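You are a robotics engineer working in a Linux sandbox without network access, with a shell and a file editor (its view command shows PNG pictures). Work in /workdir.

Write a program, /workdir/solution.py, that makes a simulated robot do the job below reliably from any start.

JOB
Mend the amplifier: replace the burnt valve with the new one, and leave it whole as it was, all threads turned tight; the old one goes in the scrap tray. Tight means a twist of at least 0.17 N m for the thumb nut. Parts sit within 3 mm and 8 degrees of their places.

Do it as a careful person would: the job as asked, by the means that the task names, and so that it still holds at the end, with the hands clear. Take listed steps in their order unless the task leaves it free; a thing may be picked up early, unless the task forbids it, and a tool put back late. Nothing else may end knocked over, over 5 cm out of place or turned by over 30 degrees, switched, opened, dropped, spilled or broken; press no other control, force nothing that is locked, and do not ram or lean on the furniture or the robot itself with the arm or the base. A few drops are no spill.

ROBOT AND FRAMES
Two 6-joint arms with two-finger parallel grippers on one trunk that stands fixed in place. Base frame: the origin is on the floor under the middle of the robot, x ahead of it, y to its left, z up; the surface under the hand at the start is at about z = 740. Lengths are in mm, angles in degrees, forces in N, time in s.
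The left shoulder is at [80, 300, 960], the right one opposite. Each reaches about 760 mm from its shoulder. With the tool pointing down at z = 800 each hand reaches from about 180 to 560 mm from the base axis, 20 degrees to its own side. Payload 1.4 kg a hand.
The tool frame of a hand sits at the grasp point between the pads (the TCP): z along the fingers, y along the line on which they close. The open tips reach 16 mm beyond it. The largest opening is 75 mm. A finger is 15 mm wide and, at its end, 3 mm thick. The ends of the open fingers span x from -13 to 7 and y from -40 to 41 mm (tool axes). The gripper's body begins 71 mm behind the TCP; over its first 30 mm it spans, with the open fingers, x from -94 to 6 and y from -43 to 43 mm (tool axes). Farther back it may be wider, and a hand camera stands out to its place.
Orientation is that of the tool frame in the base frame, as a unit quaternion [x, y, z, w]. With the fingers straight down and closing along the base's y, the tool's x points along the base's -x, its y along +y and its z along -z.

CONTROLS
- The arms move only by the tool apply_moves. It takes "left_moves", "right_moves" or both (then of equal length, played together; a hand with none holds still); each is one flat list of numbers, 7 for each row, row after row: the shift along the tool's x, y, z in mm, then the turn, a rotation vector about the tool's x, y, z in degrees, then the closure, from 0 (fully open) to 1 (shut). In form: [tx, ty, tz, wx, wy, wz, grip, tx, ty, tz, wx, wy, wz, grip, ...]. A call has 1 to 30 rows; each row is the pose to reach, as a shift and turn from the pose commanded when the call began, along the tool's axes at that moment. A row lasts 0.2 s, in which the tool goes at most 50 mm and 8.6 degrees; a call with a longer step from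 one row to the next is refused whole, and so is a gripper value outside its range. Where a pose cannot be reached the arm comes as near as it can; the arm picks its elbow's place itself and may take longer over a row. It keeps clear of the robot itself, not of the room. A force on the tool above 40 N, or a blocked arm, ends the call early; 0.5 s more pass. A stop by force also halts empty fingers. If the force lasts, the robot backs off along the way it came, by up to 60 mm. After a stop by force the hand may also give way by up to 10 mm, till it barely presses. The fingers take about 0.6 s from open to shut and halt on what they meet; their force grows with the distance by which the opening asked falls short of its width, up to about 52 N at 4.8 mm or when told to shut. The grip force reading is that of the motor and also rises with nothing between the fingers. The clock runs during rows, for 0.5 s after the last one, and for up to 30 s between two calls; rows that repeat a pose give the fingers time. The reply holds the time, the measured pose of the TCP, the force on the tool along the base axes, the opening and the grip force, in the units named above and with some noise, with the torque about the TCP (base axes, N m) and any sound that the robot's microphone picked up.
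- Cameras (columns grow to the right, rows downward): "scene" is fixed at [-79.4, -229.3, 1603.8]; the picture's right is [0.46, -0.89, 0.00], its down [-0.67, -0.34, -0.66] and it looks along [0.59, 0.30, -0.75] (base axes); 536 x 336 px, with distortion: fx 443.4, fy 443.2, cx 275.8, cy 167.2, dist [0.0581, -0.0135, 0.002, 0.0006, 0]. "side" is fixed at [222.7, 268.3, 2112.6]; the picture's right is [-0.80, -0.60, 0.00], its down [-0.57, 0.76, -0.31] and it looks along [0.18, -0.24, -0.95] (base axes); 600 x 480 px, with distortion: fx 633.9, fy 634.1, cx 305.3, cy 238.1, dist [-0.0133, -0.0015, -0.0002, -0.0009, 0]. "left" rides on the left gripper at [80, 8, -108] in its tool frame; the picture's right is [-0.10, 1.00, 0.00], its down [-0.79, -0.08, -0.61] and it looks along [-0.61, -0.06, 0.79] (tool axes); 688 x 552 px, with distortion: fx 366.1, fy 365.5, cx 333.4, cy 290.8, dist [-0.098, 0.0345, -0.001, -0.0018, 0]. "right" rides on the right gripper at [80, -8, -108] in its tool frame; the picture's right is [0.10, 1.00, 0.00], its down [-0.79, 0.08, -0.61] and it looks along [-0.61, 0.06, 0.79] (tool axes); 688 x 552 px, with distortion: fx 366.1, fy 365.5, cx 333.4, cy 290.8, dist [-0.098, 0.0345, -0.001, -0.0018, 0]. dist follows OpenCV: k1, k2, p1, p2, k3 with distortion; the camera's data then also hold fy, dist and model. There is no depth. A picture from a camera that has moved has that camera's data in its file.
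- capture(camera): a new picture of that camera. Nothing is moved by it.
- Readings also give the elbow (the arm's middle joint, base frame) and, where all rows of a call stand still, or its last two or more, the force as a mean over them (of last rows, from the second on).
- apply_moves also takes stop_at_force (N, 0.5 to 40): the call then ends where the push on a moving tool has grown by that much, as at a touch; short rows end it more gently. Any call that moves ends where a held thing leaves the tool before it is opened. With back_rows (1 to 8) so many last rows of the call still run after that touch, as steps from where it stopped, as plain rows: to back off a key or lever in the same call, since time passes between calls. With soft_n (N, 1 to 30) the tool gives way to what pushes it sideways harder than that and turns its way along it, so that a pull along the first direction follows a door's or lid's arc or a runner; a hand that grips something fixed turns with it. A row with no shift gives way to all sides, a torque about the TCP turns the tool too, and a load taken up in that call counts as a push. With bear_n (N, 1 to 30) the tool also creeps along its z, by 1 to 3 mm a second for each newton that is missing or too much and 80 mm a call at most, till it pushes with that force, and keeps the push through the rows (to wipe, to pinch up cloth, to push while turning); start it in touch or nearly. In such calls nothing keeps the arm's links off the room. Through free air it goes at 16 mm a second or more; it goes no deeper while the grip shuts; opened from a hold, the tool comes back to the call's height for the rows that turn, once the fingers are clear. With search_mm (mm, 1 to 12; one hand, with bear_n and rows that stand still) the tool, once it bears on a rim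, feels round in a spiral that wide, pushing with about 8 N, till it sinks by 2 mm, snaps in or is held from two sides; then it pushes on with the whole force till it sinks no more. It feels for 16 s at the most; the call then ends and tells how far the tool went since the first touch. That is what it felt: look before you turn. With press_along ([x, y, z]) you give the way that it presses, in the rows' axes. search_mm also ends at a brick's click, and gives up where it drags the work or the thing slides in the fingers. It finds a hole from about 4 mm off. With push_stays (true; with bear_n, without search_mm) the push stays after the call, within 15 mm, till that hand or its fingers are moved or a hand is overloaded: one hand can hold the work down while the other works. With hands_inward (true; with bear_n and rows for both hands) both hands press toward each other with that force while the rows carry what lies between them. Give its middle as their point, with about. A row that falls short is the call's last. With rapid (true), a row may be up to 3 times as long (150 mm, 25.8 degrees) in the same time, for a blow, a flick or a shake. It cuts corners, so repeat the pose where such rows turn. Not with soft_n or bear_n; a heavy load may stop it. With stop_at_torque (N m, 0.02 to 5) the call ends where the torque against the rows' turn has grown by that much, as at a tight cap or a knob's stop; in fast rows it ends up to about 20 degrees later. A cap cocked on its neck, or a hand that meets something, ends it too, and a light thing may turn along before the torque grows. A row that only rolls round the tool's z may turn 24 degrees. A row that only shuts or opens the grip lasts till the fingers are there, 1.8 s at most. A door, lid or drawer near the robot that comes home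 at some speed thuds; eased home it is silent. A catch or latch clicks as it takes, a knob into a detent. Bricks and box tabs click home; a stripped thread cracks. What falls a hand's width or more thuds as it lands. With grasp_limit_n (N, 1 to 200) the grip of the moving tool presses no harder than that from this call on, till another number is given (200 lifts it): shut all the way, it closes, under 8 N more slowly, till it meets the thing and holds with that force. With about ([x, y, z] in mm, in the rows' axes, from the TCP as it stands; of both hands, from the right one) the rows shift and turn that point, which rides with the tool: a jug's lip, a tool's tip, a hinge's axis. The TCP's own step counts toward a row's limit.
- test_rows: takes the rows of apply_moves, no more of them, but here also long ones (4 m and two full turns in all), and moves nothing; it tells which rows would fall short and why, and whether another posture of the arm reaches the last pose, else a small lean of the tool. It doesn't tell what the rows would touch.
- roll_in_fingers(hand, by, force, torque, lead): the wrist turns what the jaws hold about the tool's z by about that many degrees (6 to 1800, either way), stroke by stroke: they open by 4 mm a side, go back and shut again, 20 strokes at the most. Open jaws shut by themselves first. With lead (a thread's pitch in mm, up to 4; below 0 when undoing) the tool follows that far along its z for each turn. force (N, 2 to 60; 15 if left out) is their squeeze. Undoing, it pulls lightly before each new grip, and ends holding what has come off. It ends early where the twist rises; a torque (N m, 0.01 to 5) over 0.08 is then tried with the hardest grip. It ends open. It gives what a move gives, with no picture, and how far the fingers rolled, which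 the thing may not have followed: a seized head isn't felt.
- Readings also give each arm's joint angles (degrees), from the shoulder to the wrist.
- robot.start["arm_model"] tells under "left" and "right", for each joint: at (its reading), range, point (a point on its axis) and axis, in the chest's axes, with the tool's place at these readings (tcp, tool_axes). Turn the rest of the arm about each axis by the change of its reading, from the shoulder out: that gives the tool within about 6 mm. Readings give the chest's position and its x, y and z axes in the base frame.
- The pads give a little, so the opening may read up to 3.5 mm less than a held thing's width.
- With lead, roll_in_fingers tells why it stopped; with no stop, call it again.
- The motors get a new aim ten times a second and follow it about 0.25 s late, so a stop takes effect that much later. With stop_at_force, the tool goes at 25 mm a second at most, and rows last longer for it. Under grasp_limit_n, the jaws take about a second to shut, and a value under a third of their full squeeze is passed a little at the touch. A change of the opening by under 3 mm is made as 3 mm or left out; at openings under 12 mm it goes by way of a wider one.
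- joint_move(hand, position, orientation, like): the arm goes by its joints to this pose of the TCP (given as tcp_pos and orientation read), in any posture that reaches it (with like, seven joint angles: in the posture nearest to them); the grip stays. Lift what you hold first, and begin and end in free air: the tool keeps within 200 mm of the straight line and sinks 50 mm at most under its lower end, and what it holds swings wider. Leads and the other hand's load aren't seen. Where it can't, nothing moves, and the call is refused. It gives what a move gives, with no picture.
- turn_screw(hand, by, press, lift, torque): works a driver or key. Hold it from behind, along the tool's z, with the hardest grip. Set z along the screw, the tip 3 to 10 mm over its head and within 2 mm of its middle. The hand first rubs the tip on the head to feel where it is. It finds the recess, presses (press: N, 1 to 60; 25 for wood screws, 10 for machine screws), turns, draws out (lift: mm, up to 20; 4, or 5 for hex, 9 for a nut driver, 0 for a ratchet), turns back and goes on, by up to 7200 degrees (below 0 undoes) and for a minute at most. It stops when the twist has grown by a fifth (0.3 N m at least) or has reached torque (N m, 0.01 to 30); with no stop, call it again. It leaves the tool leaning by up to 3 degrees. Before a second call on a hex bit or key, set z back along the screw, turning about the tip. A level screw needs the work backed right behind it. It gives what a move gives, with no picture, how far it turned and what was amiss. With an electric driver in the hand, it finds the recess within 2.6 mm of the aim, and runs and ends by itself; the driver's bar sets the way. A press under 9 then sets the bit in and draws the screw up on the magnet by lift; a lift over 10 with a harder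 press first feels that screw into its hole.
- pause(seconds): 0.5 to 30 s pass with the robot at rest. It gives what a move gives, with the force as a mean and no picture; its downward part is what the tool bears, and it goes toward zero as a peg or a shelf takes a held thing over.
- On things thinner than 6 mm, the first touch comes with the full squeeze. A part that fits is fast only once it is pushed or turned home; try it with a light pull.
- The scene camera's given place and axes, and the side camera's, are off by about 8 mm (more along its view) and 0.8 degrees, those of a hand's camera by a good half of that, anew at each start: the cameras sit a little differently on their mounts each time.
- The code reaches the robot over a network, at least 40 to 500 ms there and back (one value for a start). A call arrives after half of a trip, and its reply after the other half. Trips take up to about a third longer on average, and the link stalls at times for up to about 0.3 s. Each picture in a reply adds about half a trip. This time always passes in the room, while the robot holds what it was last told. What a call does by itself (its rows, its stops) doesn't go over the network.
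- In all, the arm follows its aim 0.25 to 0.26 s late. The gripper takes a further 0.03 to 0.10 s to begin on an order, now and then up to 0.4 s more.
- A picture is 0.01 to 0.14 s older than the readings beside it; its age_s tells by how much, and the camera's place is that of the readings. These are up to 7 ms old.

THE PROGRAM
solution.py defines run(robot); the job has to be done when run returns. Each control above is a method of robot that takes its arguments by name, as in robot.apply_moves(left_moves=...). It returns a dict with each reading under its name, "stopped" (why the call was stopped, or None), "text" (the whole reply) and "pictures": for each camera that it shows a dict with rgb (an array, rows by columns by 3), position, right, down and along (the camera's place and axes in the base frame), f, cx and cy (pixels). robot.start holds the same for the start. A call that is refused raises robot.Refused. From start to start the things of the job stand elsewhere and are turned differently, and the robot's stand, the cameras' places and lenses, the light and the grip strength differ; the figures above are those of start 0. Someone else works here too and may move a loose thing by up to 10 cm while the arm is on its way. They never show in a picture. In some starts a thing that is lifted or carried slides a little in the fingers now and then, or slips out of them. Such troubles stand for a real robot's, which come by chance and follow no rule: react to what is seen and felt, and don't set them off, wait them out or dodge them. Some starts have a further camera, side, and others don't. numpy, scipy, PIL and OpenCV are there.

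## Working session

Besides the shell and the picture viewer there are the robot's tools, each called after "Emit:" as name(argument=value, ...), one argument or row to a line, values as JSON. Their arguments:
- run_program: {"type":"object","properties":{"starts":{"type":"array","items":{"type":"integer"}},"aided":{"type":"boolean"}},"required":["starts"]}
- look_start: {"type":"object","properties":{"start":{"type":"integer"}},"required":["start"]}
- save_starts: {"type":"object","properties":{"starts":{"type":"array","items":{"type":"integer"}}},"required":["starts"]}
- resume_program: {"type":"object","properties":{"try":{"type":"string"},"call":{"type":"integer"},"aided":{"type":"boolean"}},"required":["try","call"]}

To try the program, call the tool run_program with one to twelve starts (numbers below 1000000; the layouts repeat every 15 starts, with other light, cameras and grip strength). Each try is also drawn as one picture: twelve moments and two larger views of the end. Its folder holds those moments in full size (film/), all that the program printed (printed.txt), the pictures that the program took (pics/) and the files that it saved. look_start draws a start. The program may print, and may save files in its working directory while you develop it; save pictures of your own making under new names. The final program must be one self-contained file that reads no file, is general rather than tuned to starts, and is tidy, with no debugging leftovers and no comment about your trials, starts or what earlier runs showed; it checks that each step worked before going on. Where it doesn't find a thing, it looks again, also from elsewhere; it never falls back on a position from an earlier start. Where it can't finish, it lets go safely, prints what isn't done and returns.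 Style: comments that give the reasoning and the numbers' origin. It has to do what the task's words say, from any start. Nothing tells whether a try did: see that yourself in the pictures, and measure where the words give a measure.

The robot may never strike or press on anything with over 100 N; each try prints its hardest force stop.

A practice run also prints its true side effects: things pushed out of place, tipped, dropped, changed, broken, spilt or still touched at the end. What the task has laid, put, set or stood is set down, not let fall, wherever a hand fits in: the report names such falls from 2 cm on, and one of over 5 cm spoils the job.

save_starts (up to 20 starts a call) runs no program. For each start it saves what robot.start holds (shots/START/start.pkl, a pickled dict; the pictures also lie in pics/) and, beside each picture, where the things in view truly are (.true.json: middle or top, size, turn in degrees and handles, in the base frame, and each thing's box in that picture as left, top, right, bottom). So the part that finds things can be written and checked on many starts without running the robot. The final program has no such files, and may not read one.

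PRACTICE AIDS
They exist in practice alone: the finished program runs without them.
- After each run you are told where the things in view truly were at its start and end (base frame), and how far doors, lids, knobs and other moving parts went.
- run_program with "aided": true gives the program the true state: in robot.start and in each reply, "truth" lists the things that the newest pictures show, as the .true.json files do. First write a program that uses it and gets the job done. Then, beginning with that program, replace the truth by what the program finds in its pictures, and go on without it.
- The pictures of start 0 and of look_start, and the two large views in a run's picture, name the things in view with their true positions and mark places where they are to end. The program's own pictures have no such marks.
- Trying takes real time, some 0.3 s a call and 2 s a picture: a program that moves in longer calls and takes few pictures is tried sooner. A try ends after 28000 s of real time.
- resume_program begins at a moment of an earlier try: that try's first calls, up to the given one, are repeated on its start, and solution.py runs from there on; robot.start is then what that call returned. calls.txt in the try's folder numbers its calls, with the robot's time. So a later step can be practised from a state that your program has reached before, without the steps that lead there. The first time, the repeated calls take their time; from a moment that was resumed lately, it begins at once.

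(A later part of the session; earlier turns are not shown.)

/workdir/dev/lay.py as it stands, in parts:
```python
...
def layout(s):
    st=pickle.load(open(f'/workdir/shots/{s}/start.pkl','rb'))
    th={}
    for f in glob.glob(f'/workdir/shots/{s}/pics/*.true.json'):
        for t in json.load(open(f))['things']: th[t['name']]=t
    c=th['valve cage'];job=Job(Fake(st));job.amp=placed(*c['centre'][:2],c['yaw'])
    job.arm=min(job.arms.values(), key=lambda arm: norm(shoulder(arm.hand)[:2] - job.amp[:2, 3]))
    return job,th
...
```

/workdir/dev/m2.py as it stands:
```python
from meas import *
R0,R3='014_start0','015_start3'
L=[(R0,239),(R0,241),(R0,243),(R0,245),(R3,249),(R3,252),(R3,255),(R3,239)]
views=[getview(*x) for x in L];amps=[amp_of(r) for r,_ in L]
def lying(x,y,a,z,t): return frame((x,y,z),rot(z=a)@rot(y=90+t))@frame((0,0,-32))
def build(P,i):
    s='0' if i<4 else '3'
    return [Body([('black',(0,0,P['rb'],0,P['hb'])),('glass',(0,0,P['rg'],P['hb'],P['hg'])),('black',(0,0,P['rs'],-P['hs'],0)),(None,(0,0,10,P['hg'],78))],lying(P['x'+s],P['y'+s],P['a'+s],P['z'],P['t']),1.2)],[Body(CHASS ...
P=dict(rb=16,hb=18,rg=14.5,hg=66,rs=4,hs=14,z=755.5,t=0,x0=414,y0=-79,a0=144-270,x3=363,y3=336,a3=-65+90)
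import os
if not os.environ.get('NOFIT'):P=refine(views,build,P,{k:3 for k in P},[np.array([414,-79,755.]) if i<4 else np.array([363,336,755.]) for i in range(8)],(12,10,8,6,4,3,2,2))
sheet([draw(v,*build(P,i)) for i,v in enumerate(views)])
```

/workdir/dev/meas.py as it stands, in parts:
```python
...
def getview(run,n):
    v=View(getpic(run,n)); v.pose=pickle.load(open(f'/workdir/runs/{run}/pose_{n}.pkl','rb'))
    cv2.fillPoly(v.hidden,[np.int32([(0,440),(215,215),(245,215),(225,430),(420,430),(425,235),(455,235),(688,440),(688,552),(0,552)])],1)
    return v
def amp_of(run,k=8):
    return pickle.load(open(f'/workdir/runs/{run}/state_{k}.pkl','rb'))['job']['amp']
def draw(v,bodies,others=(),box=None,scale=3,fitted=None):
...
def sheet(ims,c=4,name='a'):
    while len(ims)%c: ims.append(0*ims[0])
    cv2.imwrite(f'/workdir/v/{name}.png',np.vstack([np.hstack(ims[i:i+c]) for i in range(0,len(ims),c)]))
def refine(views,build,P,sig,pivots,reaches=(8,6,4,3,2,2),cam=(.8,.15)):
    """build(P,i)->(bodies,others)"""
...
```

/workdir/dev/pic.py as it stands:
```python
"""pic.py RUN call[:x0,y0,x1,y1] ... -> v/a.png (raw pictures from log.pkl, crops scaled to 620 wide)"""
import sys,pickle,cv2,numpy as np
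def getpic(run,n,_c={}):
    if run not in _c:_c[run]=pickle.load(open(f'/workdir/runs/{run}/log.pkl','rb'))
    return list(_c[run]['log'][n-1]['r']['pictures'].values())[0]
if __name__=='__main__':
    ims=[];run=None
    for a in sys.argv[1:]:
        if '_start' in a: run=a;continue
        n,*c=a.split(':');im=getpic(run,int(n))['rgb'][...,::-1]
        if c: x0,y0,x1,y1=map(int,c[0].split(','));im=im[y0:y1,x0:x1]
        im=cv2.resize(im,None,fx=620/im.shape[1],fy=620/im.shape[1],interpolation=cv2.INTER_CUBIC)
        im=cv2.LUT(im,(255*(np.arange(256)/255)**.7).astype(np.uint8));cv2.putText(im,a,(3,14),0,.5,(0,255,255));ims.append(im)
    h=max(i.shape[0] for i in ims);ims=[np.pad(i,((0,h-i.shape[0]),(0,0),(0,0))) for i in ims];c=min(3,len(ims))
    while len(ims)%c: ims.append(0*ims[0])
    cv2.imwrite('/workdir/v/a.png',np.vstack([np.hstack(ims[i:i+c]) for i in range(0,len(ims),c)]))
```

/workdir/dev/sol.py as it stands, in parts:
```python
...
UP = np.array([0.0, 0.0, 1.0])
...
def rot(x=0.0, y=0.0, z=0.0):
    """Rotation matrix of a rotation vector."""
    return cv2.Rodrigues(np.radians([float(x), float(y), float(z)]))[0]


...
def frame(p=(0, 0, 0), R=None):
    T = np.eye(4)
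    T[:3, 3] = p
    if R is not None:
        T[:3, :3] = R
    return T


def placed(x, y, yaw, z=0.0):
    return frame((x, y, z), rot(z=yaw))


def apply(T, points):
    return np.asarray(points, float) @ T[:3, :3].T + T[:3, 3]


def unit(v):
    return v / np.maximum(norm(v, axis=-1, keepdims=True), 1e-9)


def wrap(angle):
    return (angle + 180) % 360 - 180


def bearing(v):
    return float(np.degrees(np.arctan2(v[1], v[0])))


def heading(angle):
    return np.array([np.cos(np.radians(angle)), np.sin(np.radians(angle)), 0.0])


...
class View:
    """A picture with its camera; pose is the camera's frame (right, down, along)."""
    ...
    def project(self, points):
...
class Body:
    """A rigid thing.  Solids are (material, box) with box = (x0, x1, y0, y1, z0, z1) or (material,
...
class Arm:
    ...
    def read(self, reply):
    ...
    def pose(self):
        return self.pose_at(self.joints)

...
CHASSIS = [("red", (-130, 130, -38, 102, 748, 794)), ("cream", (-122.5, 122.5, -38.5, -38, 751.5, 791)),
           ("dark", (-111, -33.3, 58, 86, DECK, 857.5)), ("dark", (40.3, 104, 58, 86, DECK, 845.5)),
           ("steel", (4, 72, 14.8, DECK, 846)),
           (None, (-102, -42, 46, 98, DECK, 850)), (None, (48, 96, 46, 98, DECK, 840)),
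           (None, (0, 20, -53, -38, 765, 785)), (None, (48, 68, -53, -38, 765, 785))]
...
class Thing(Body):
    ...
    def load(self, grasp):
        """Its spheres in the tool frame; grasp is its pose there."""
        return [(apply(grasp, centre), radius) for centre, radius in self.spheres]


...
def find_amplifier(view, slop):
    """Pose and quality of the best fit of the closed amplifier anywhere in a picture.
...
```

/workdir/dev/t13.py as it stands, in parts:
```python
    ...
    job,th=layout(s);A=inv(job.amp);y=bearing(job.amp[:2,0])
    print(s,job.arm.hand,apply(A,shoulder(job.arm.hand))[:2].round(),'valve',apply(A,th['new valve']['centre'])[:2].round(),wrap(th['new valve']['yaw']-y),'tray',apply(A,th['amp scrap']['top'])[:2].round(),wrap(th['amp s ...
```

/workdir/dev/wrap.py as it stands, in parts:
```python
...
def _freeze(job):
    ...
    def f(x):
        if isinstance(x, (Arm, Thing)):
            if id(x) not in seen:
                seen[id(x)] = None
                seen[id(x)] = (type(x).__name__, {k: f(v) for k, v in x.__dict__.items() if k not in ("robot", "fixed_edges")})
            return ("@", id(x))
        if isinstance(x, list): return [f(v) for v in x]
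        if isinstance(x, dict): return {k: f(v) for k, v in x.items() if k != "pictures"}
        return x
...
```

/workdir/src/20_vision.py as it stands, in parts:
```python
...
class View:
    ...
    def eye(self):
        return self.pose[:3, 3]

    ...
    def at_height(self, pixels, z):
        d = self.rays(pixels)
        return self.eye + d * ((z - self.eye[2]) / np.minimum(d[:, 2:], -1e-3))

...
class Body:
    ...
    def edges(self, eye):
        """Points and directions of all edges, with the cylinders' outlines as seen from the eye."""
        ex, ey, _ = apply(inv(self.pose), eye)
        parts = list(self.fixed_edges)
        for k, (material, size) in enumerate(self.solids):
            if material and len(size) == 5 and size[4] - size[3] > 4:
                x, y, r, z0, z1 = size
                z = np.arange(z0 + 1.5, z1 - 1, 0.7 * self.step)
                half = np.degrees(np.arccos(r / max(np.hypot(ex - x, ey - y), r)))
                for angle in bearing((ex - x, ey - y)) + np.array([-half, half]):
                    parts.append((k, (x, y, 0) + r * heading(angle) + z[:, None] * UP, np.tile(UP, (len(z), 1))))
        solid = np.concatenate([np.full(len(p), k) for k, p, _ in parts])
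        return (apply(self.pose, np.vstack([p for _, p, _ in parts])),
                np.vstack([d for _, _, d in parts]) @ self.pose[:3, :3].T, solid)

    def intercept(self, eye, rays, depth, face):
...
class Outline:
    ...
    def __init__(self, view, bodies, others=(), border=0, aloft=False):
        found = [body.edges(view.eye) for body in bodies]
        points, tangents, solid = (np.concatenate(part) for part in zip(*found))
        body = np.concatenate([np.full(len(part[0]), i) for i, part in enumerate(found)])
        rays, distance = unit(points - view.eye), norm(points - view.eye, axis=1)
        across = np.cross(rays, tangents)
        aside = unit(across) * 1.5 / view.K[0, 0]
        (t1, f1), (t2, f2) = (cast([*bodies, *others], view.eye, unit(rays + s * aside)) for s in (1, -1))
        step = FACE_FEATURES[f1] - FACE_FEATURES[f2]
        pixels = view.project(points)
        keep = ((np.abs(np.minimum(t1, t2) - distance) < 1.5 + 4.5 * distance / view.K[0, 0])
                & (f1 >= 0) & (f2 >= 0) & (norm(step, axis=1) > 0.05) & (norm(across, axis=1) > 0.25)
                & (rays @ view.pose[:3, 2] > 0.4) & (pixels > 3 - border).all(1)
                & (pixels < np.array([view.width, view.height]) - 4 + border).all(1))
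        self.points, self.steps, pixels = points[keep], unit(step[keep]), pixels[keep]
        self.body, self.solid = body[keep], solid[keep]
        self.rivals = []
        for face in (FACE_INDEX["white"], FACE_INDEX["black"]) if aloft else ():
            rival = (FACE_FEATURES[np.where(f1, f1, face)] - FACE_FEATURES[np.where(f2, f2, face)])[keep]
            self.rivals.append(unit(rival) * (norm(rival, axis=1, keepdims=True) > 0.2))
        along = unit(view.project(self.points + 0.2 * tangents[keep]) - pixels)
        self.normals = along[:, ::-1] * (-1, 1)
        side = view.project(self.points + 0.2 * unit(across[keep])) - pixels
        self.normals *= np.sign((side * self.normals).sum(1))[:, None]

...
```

View /workdir/v/a.png

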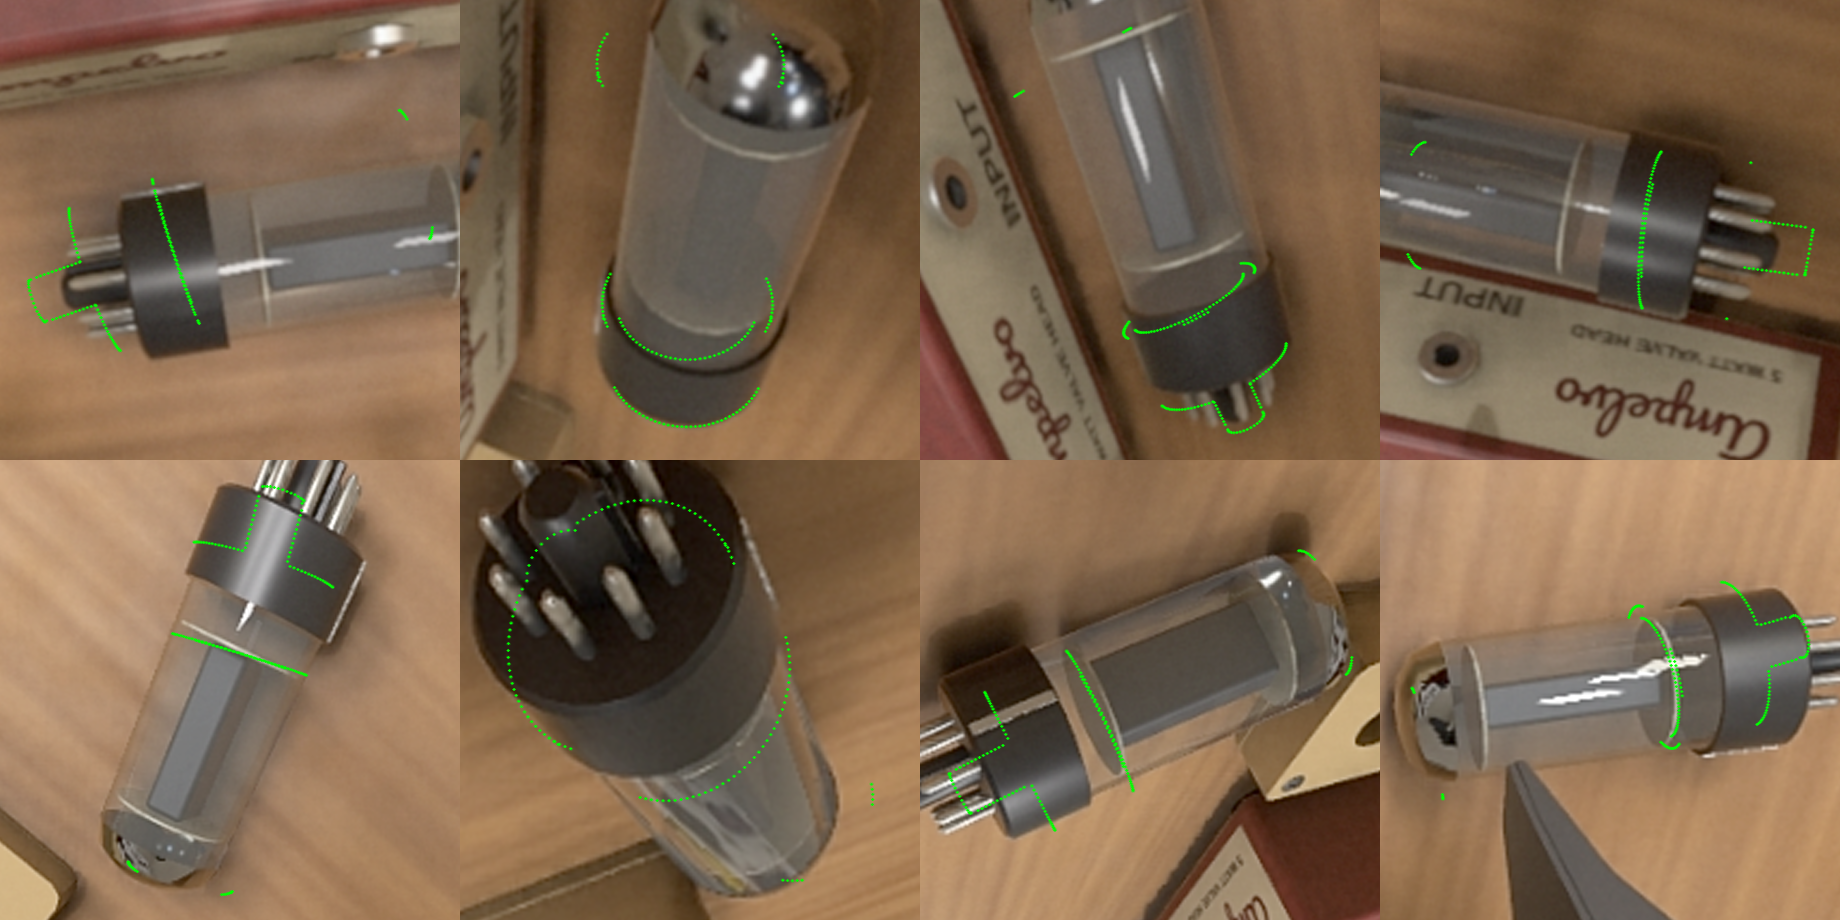

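```bash
cd /workdir && python3 - <<'E'
p='src/20_vision.py'
s=open(p).read()
s=s.replace('''        """Points and directions of all edges, with the cylinders' outlines as seen from the eye."""
        ex, ey, _ = apply(inv(self.pose), eye)
        parts = list(self.fixed_edges)
''','''        """Points, directions, solids and radii of curvature of all edges, with the cylinders'
        outlines as seen from the eye."""
        ex, ey, _ = apply(inv(self.pose), eye)
        parts = [(*part, 0) for part in self.fixed_edges]
''')
s=s.replace('''z[:, None] * UP, np.tile(UP, (len(z), 1))))
        solid = np.concatenate([np.full(len(p), k) for k, p, _ in parts])
        return (apply(self.pose, np.vstack([p for _, p, _ in parts])),
                np.vstack([d for _, _, d in parts]) @ self.pose[:3, :3].T, solid)
''','''z[:, None] * UP, np.tile(UP, (len(z), 1)), r))
        solid, points, directions, radius = zip(*parts)
        counts = [len(p) for p in points]
        return (apply(self.pose, np.vstack(points)), np.vstack(directions) @ self.pose[:3, :3].T,
                np.repeat(solid, counts), np.repeat(radius, counts))
''')
s=s.replace('''        points, tangents, solid = (np''','''        points, tangents, solid, radius = (np''')
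s=s.replace('''        keep = ((np.abs(np.minimum(t1, t2) - distance) < 1.5 + 4.5 * distance / view.K[0, 0])
''','''        # A ray that passes just inside a round outline meets the surface well before that outline.
        inside = 1.5 * distance / view.K[0, 0]
        nearer = 1.5 + 3 * inside + np.sqrt(2 * radius * inside) / np.maximum(norm(across, axis=1), 0.25)
        keep = ((np.abs(np.minimum(t1, t2) - distance) < nearer)
''')
open(p,'w').write(s)
E
python3 build.py && cd dev && python3 - <<'E'
from meas import *
R0,R3='014_start0','015_start3'
v=getview(R0,239);s=620/300
a,b=v.at_height(np.array([(200+(742-620)/s,20+(732-434)/s),(200+(1153-620)/s,20+(670-434)/s)]),755.5);print(a,b,norm(a-b),(a+b)/2,bearing(b-a))
v=getview(R3,255)
v=getview(R3,249)
a,b=v.at_height(np.array([(200+(1578-1240)/s,20+(472-434)/s),(200+(1440-1240)/s,20+(822-434)/s)]),755.5);print(a,b,norm(a-b),a+32*unit(b-a),bearing(b-a))
E
```

```text
[434.61 -47.6  755.5 ] [ 369.16 -115.23  755.5 ] 94.11170040382892 [401.89 -81.42 755.5 ] -134.0600318477163
[322.86 320.22 755.5 ] [398.5  343.22 755.5 ] 79.06349954087818 [353.47 329.53 755.5 ] 16.911075126354035
```

```bash
cd /workdir/dev && python3 - <<'E'
from meas import *
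for r in '014_start0','015_start3':
    a=amp_of(r);print(a[:2,3],bearing(a[:2,0]))
E
sed -i 's/x0=414,y0=-79,a0=144-270,x3=363,y3=336,a3=-65+90/x0=402,y0=-81.4,a0=-134,x3=353.5,y3=329.5,a3=17/' m2.py && python3 m2.py
```

```text
[ 414.84 -171.83] -135.08897611862855
[461.76 122.89] -90.71205854242548
rb 15.41±0.09, hb 16.84±0.13, rg 14.04±0.06, hg 67.75±0.27, rs 3.77±0.17, hs 14.05±0.20, z 756.20±0.45, t 1.36±0.22, x0 402.43±0.48, y0 -80.23±0.43, a0 -133.84±0.18, x3 354.93±0.45, y3 331.22±0.42, a3 16.27±0.19
cam [[-0.8, 0.3, -0.2, -0.0, 0.0, -0.1], [0.6, 0.5, 1.1, -0.0, 0.0, 0.0], [0.7, 0.2, 0.2, -0.0, 0.0, 0.0], [-0.4, -0.9, 0.8, 0.0, 0.0, 0.0], [-0.5, -0.5, -0.1, -0.0, 0.0, -0.0], [0.1, -1.1, -0.2, -0.0, 0.0, 0.0], [0.3, 1.6, -1.4, 0.0, -0.0, -0.0], [0.3, 0.1, -0.3, 0.0, -0.0, 0.0]] mean w 0.273853070627107
```

View /workdir/v/a.png

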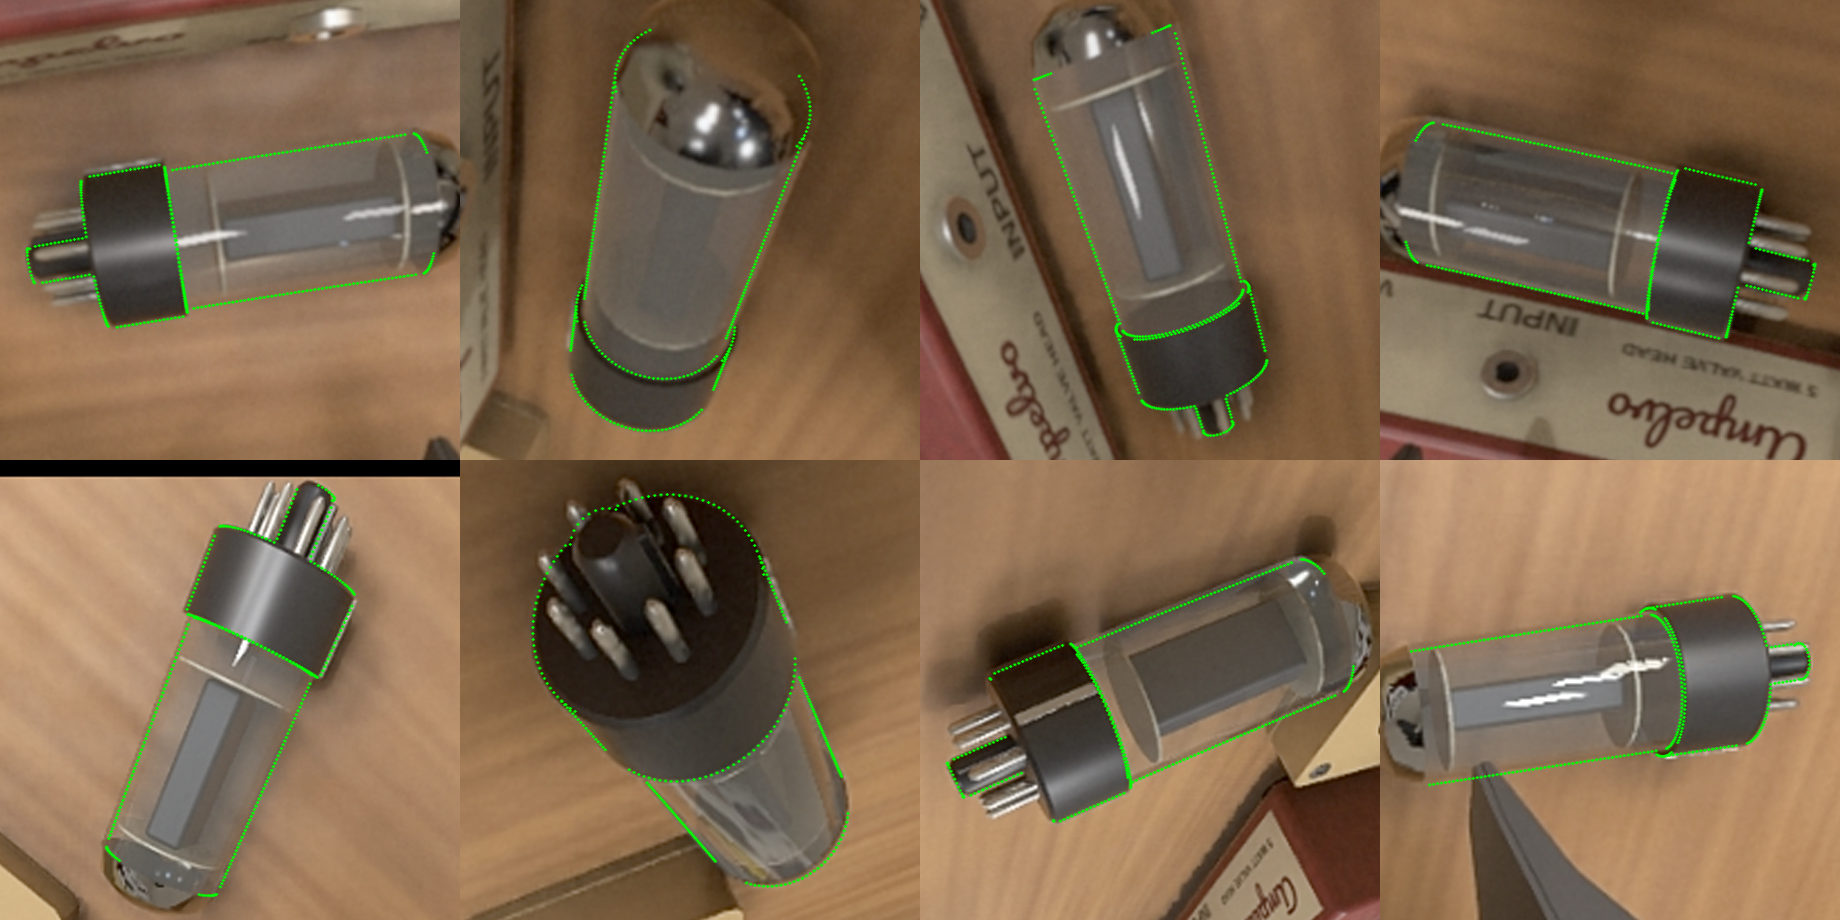

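```bash
cd /workdir/dev && cat > m3.py <<'E'
from meas import *
R0,R3='014_start0','015_start3'
L=[(R0,214),(R0,216),(R0,220),(R0,224),(R3,222),(R3,224),(R3,227),(R3,229),(R3,231),(R3,233),(R0,218),(R0,222)]
views=[getview(*x) for x in L];amps=[amp_of(r) for r,_ in L]
def build(P,i):
    S=[('steel',(s*101,0,P['rp'],796,P['zp'])) for s in(1,-1)]+[('steel',(s*101,0,3,P['zp'],905)) for s in(1,-1)]
    S+=[('steel',(x,0,P['rr'],796,P['zr'])) for x in(-60,0,60)]
    S+=[('white',(x,P['yd'],P['rd'],796,796.1)) for x in(-60,0,60)]
    S+=[('black',(0,0,15.5,799,816)),('bore',(0,0,P['rg'],816,P['zg'])),(None,(0,0,11,860,877))]
    S+=[(None,(-60,0,15,799,857)),(None,(60,0,16,799,867))]
    return [Body(CHASSIS+S,amps[i],1.5)],[]
P=dict(rp=5,zp=888,rr=19,zr=799,yd=-25,rd=2,rg=14.2,zg=867)
P=refine(views,build,P,{k:3 for k in P},[apply(a,(0,0,830)) for a in amps],(6,4,3,2,2))
sheet([draw(v,*build(P,i),box=(140,-20,380)) for i,v in enumerate(views)])
E
python3 m3.py
```

```text
rp 4.47±0.03, zp 887.59±0.11, rr 17.98±0.02, zr 798.99±0.06, yd -21.96±0.10, rd 1.80±0.07, rg 14.18±0.04, zg 868.17±0.91
cam [[-2.1, 0.1, 0.6, 0.2, 0.3, -0.1], [0.1, -0.2, 1.3, 0.2, 0.1, -0.0], [0.1, 0.0, 0.5, 0.1, -0.1, -0.0], [-1.7, -0.3, 0.2, -0.3, 0.4, 0.0], [-1.1, -0.8, 0.4, 0.1, 0.3, -0.1], [-0.3, -0.8, 0.6, -0.2, 0.1, 0.3], [0.0, -1.0, 0.9, -0.4, -0.2, 0.1], [-0.3, -0.3, 0.8, -0.0, 0.2, 0.2], [0.1, -1.3, 1.6, -0.2, 0.1, -0.0], [-1.3, -0.7, 0.5, -0.1, 0.3, -0.1], [-0.4, -0.1, 0.3, 0.2, 0.0, 0.2], [-0.8, 0.5, 1.0, 0.1, -0.0, -0.1]] mean w 0.2803838451838327
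```

View /workdir/v/a.png

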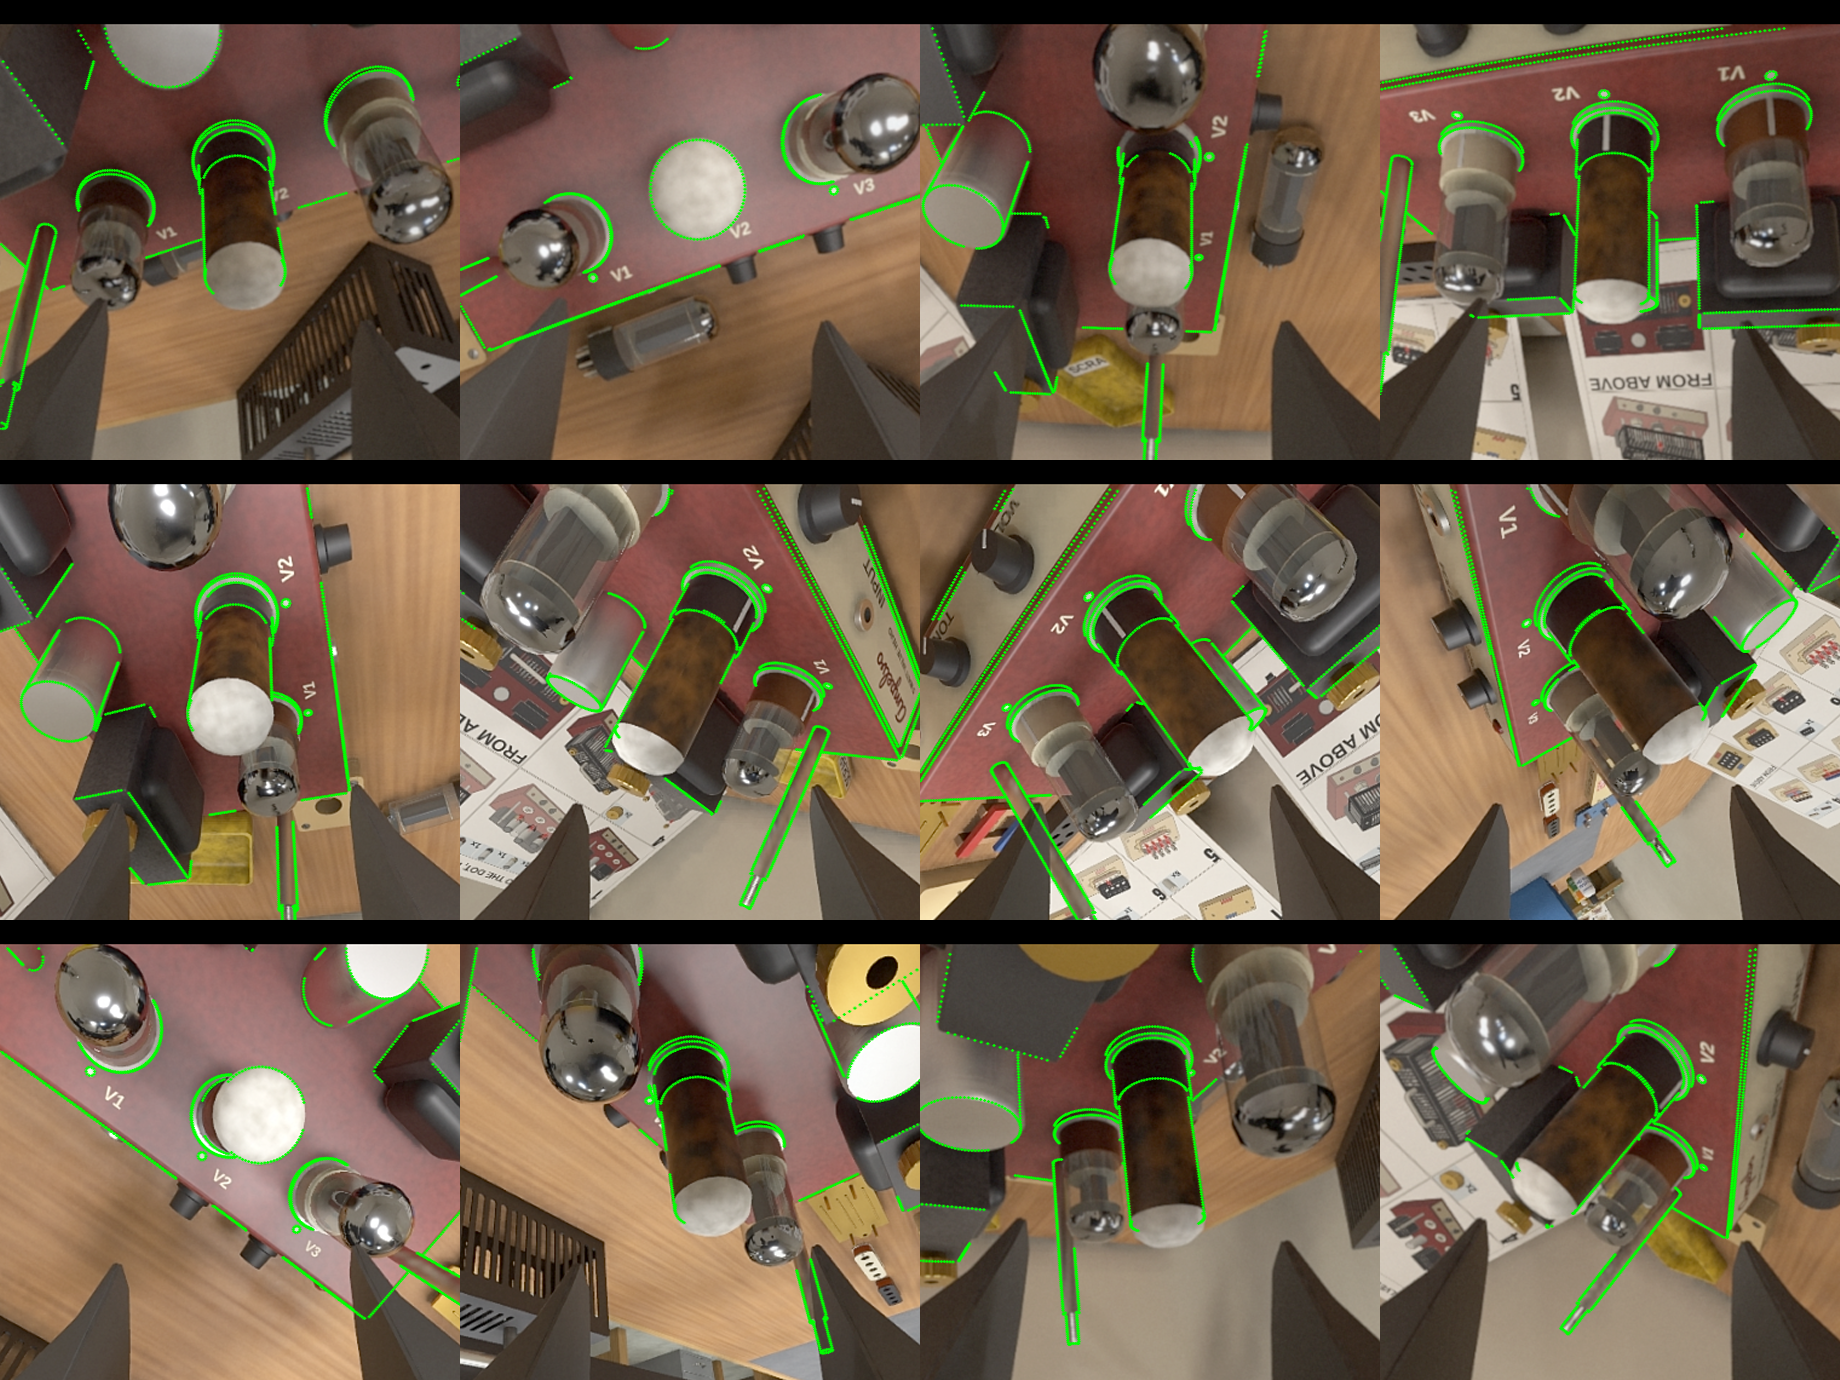

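```bash
cd /workdir
cat dev/lay.py; ls shots/4 shots/4/pics; cd dev; cat > m4.py <<'E'
from meas import *
import json,glob
def lying(x,y,a): return frame((x,y,755.3),rot(z=a)@rot(y=91.4))@frame((0,0,-32))
ims=[]
for s in range(15):
    st=pickle.load(open(f'/workdir/shots/{s}/start.pkl','rb'))
    T={}
    for f in glob.glob(f'/workdir/shots/{s}/**/*.true.json',recursive=True):
        j=json.load(open(f))
        for t in (j if isinstance(j,list) else j['things']): T[t['name']]=t
    cam='side' if 'side' in st['pictures'] else 'scene'
    v=View(st['pictures'][cam]);amp,q=find_amplifier(v,(8,.8))
    c=T['valve cage'];ta=placed(*c['centre'][:2],c['yaw']);M=amp@inv(ta)
    n=T['new valve'];B=[Body([('ply',(-28,28,-28,28,740,760))],amp@placed(-181,-23,0),6),Body([('black',(0,0,15.5,0,17)),('glass',(0,0,14,17,70))],M@lying(*n['centre'][:2],n['yaw']+82),6)]
    px=v.project(apply(amp,(-130,-30,750)));im=draw(v,B,box=(px[0]-90,px[1]-90,180));cv2.putText(im,'%d %s'%(s,cam),(3,14),0,.5,(0,255,255));ims.append(cv2.resize(im,(380,380)))
    print(s,apply(inv(ta),n['centre'])[:2].round(),wrap(n['yaw']+82-c['yaw']),[ (k,apply(inv(ta),t.get('centre',t.get('top')))[:2].round(),wrap(t['yaw']-c['yaw']),t.get('size')) for k,t in T.items() if 'scrap' in k][:1])
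sheet(ims,5)
E
python3 m4.py
```

```text
from sol import *
import pickle,json,glob,time
class Fake:
    def __init__(s,st): s.start=st
def layout(s):
    st=pickle.load(open(f'/workdir/shots/{s}/start.pkl','rb'))
    th={}
    for f in glob.glob(f'/workdir/shots/{s}/pics/*.true.json'):
        for t in json.load(open(f))['things']: th[t['name']]=t
    c=th['valve cage'];job=Job(Fake(st));job.amp=placed(*c['centre'][:2],c['yaw'])
    job.arm=min(job.arms.values(), key=lambda arm: norm(shoulder(arm.hand)[:2] - job.amp[:2, 3]))
    return job,th
def ranges(ok,vals):
    o=[];a=None
    for v,k in zip(list(vals)+[None],list(ok)+[False]):
        if k and a is None:a=v
        if not k and a is not None:o.append((int(a),int(p)));a=None
        p=v
    return o
shots/4:
pics
start.pkl

shots/4/pics:
000_left.json
000_left.png
000_left.true.json
000_right.json
000_right.png
000_right.true.json
000_scene.json
000_scene.png
000_scene.true.json
000_side.json
000_side.png
000_side.true.json
0 [-57. -72.] 1.0 [('amp scrap', array([-280.,   52.]), -57.0, [79.0, 124.0])]
1 [-37. -82.] 13.0 [('amp scrap', array([-235.,   93.]), 23.0, [79.0, 124.0])]
2 [-81. -99.] -77.0 [('amp scrap', array([-232., -139.]), -124.0, [79.0, 124.0])]
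3 [-206. -108.] 107.0 [('amp scrap', array([-218.,  116.]), -14.0, [79.0, 124.0])]
4 [-128.  -77.] -13.0 [('scrap tray', array([-200.,   74.]), -3.0, [85.0, 130.0, 26.0])]
5 [-192.  -74.] -39.0 [('amp scrap', array([-210.,  137.]), -9.0, [79.0, 124.0])]
6 [   4. -110.] 14.0 [('amp scrap', array([-240.,   66.]), -29.0, [79.0, 124.0])]
7 [-59. -83.] 100.0 [('amp scrap', array([-264.,   -5.]), 153.0, [79.0, 124.0])]
8 [-179.  -67.] -178.0 [('amp scrap', array([-231.,   93.]), 15.0, [79.0, 124.0])]
9 [-118.  -73.] 110.0 [('amp scrap', array([-214.,   95.]), 11.0, [79.0, 124.0])]
10 [ -84. -117.] 54.0 [('amp scrap', array([-241.,  -76.]), -131.0, [79.0, 124.0])]
11 [-237.  -78.] -111.0 [('amp scrap', array([-230.,  136.]), -21.0, [79.0, 124.0])]
12 [-118.  -75.] -14.0 [('amp scrap', array([-225.,  136.]), 5.0, [79.0, 124.0])]
13 [-226.  -97.] -161.0 [('amp scrap', array([ -50., -135.]), -117.0, [79.0, 124.0])]
14 [ -93. -124.] -6.0 [('amp scrap', array([-227.,   66.]), -26.0, [79.0, 124.0])]
```

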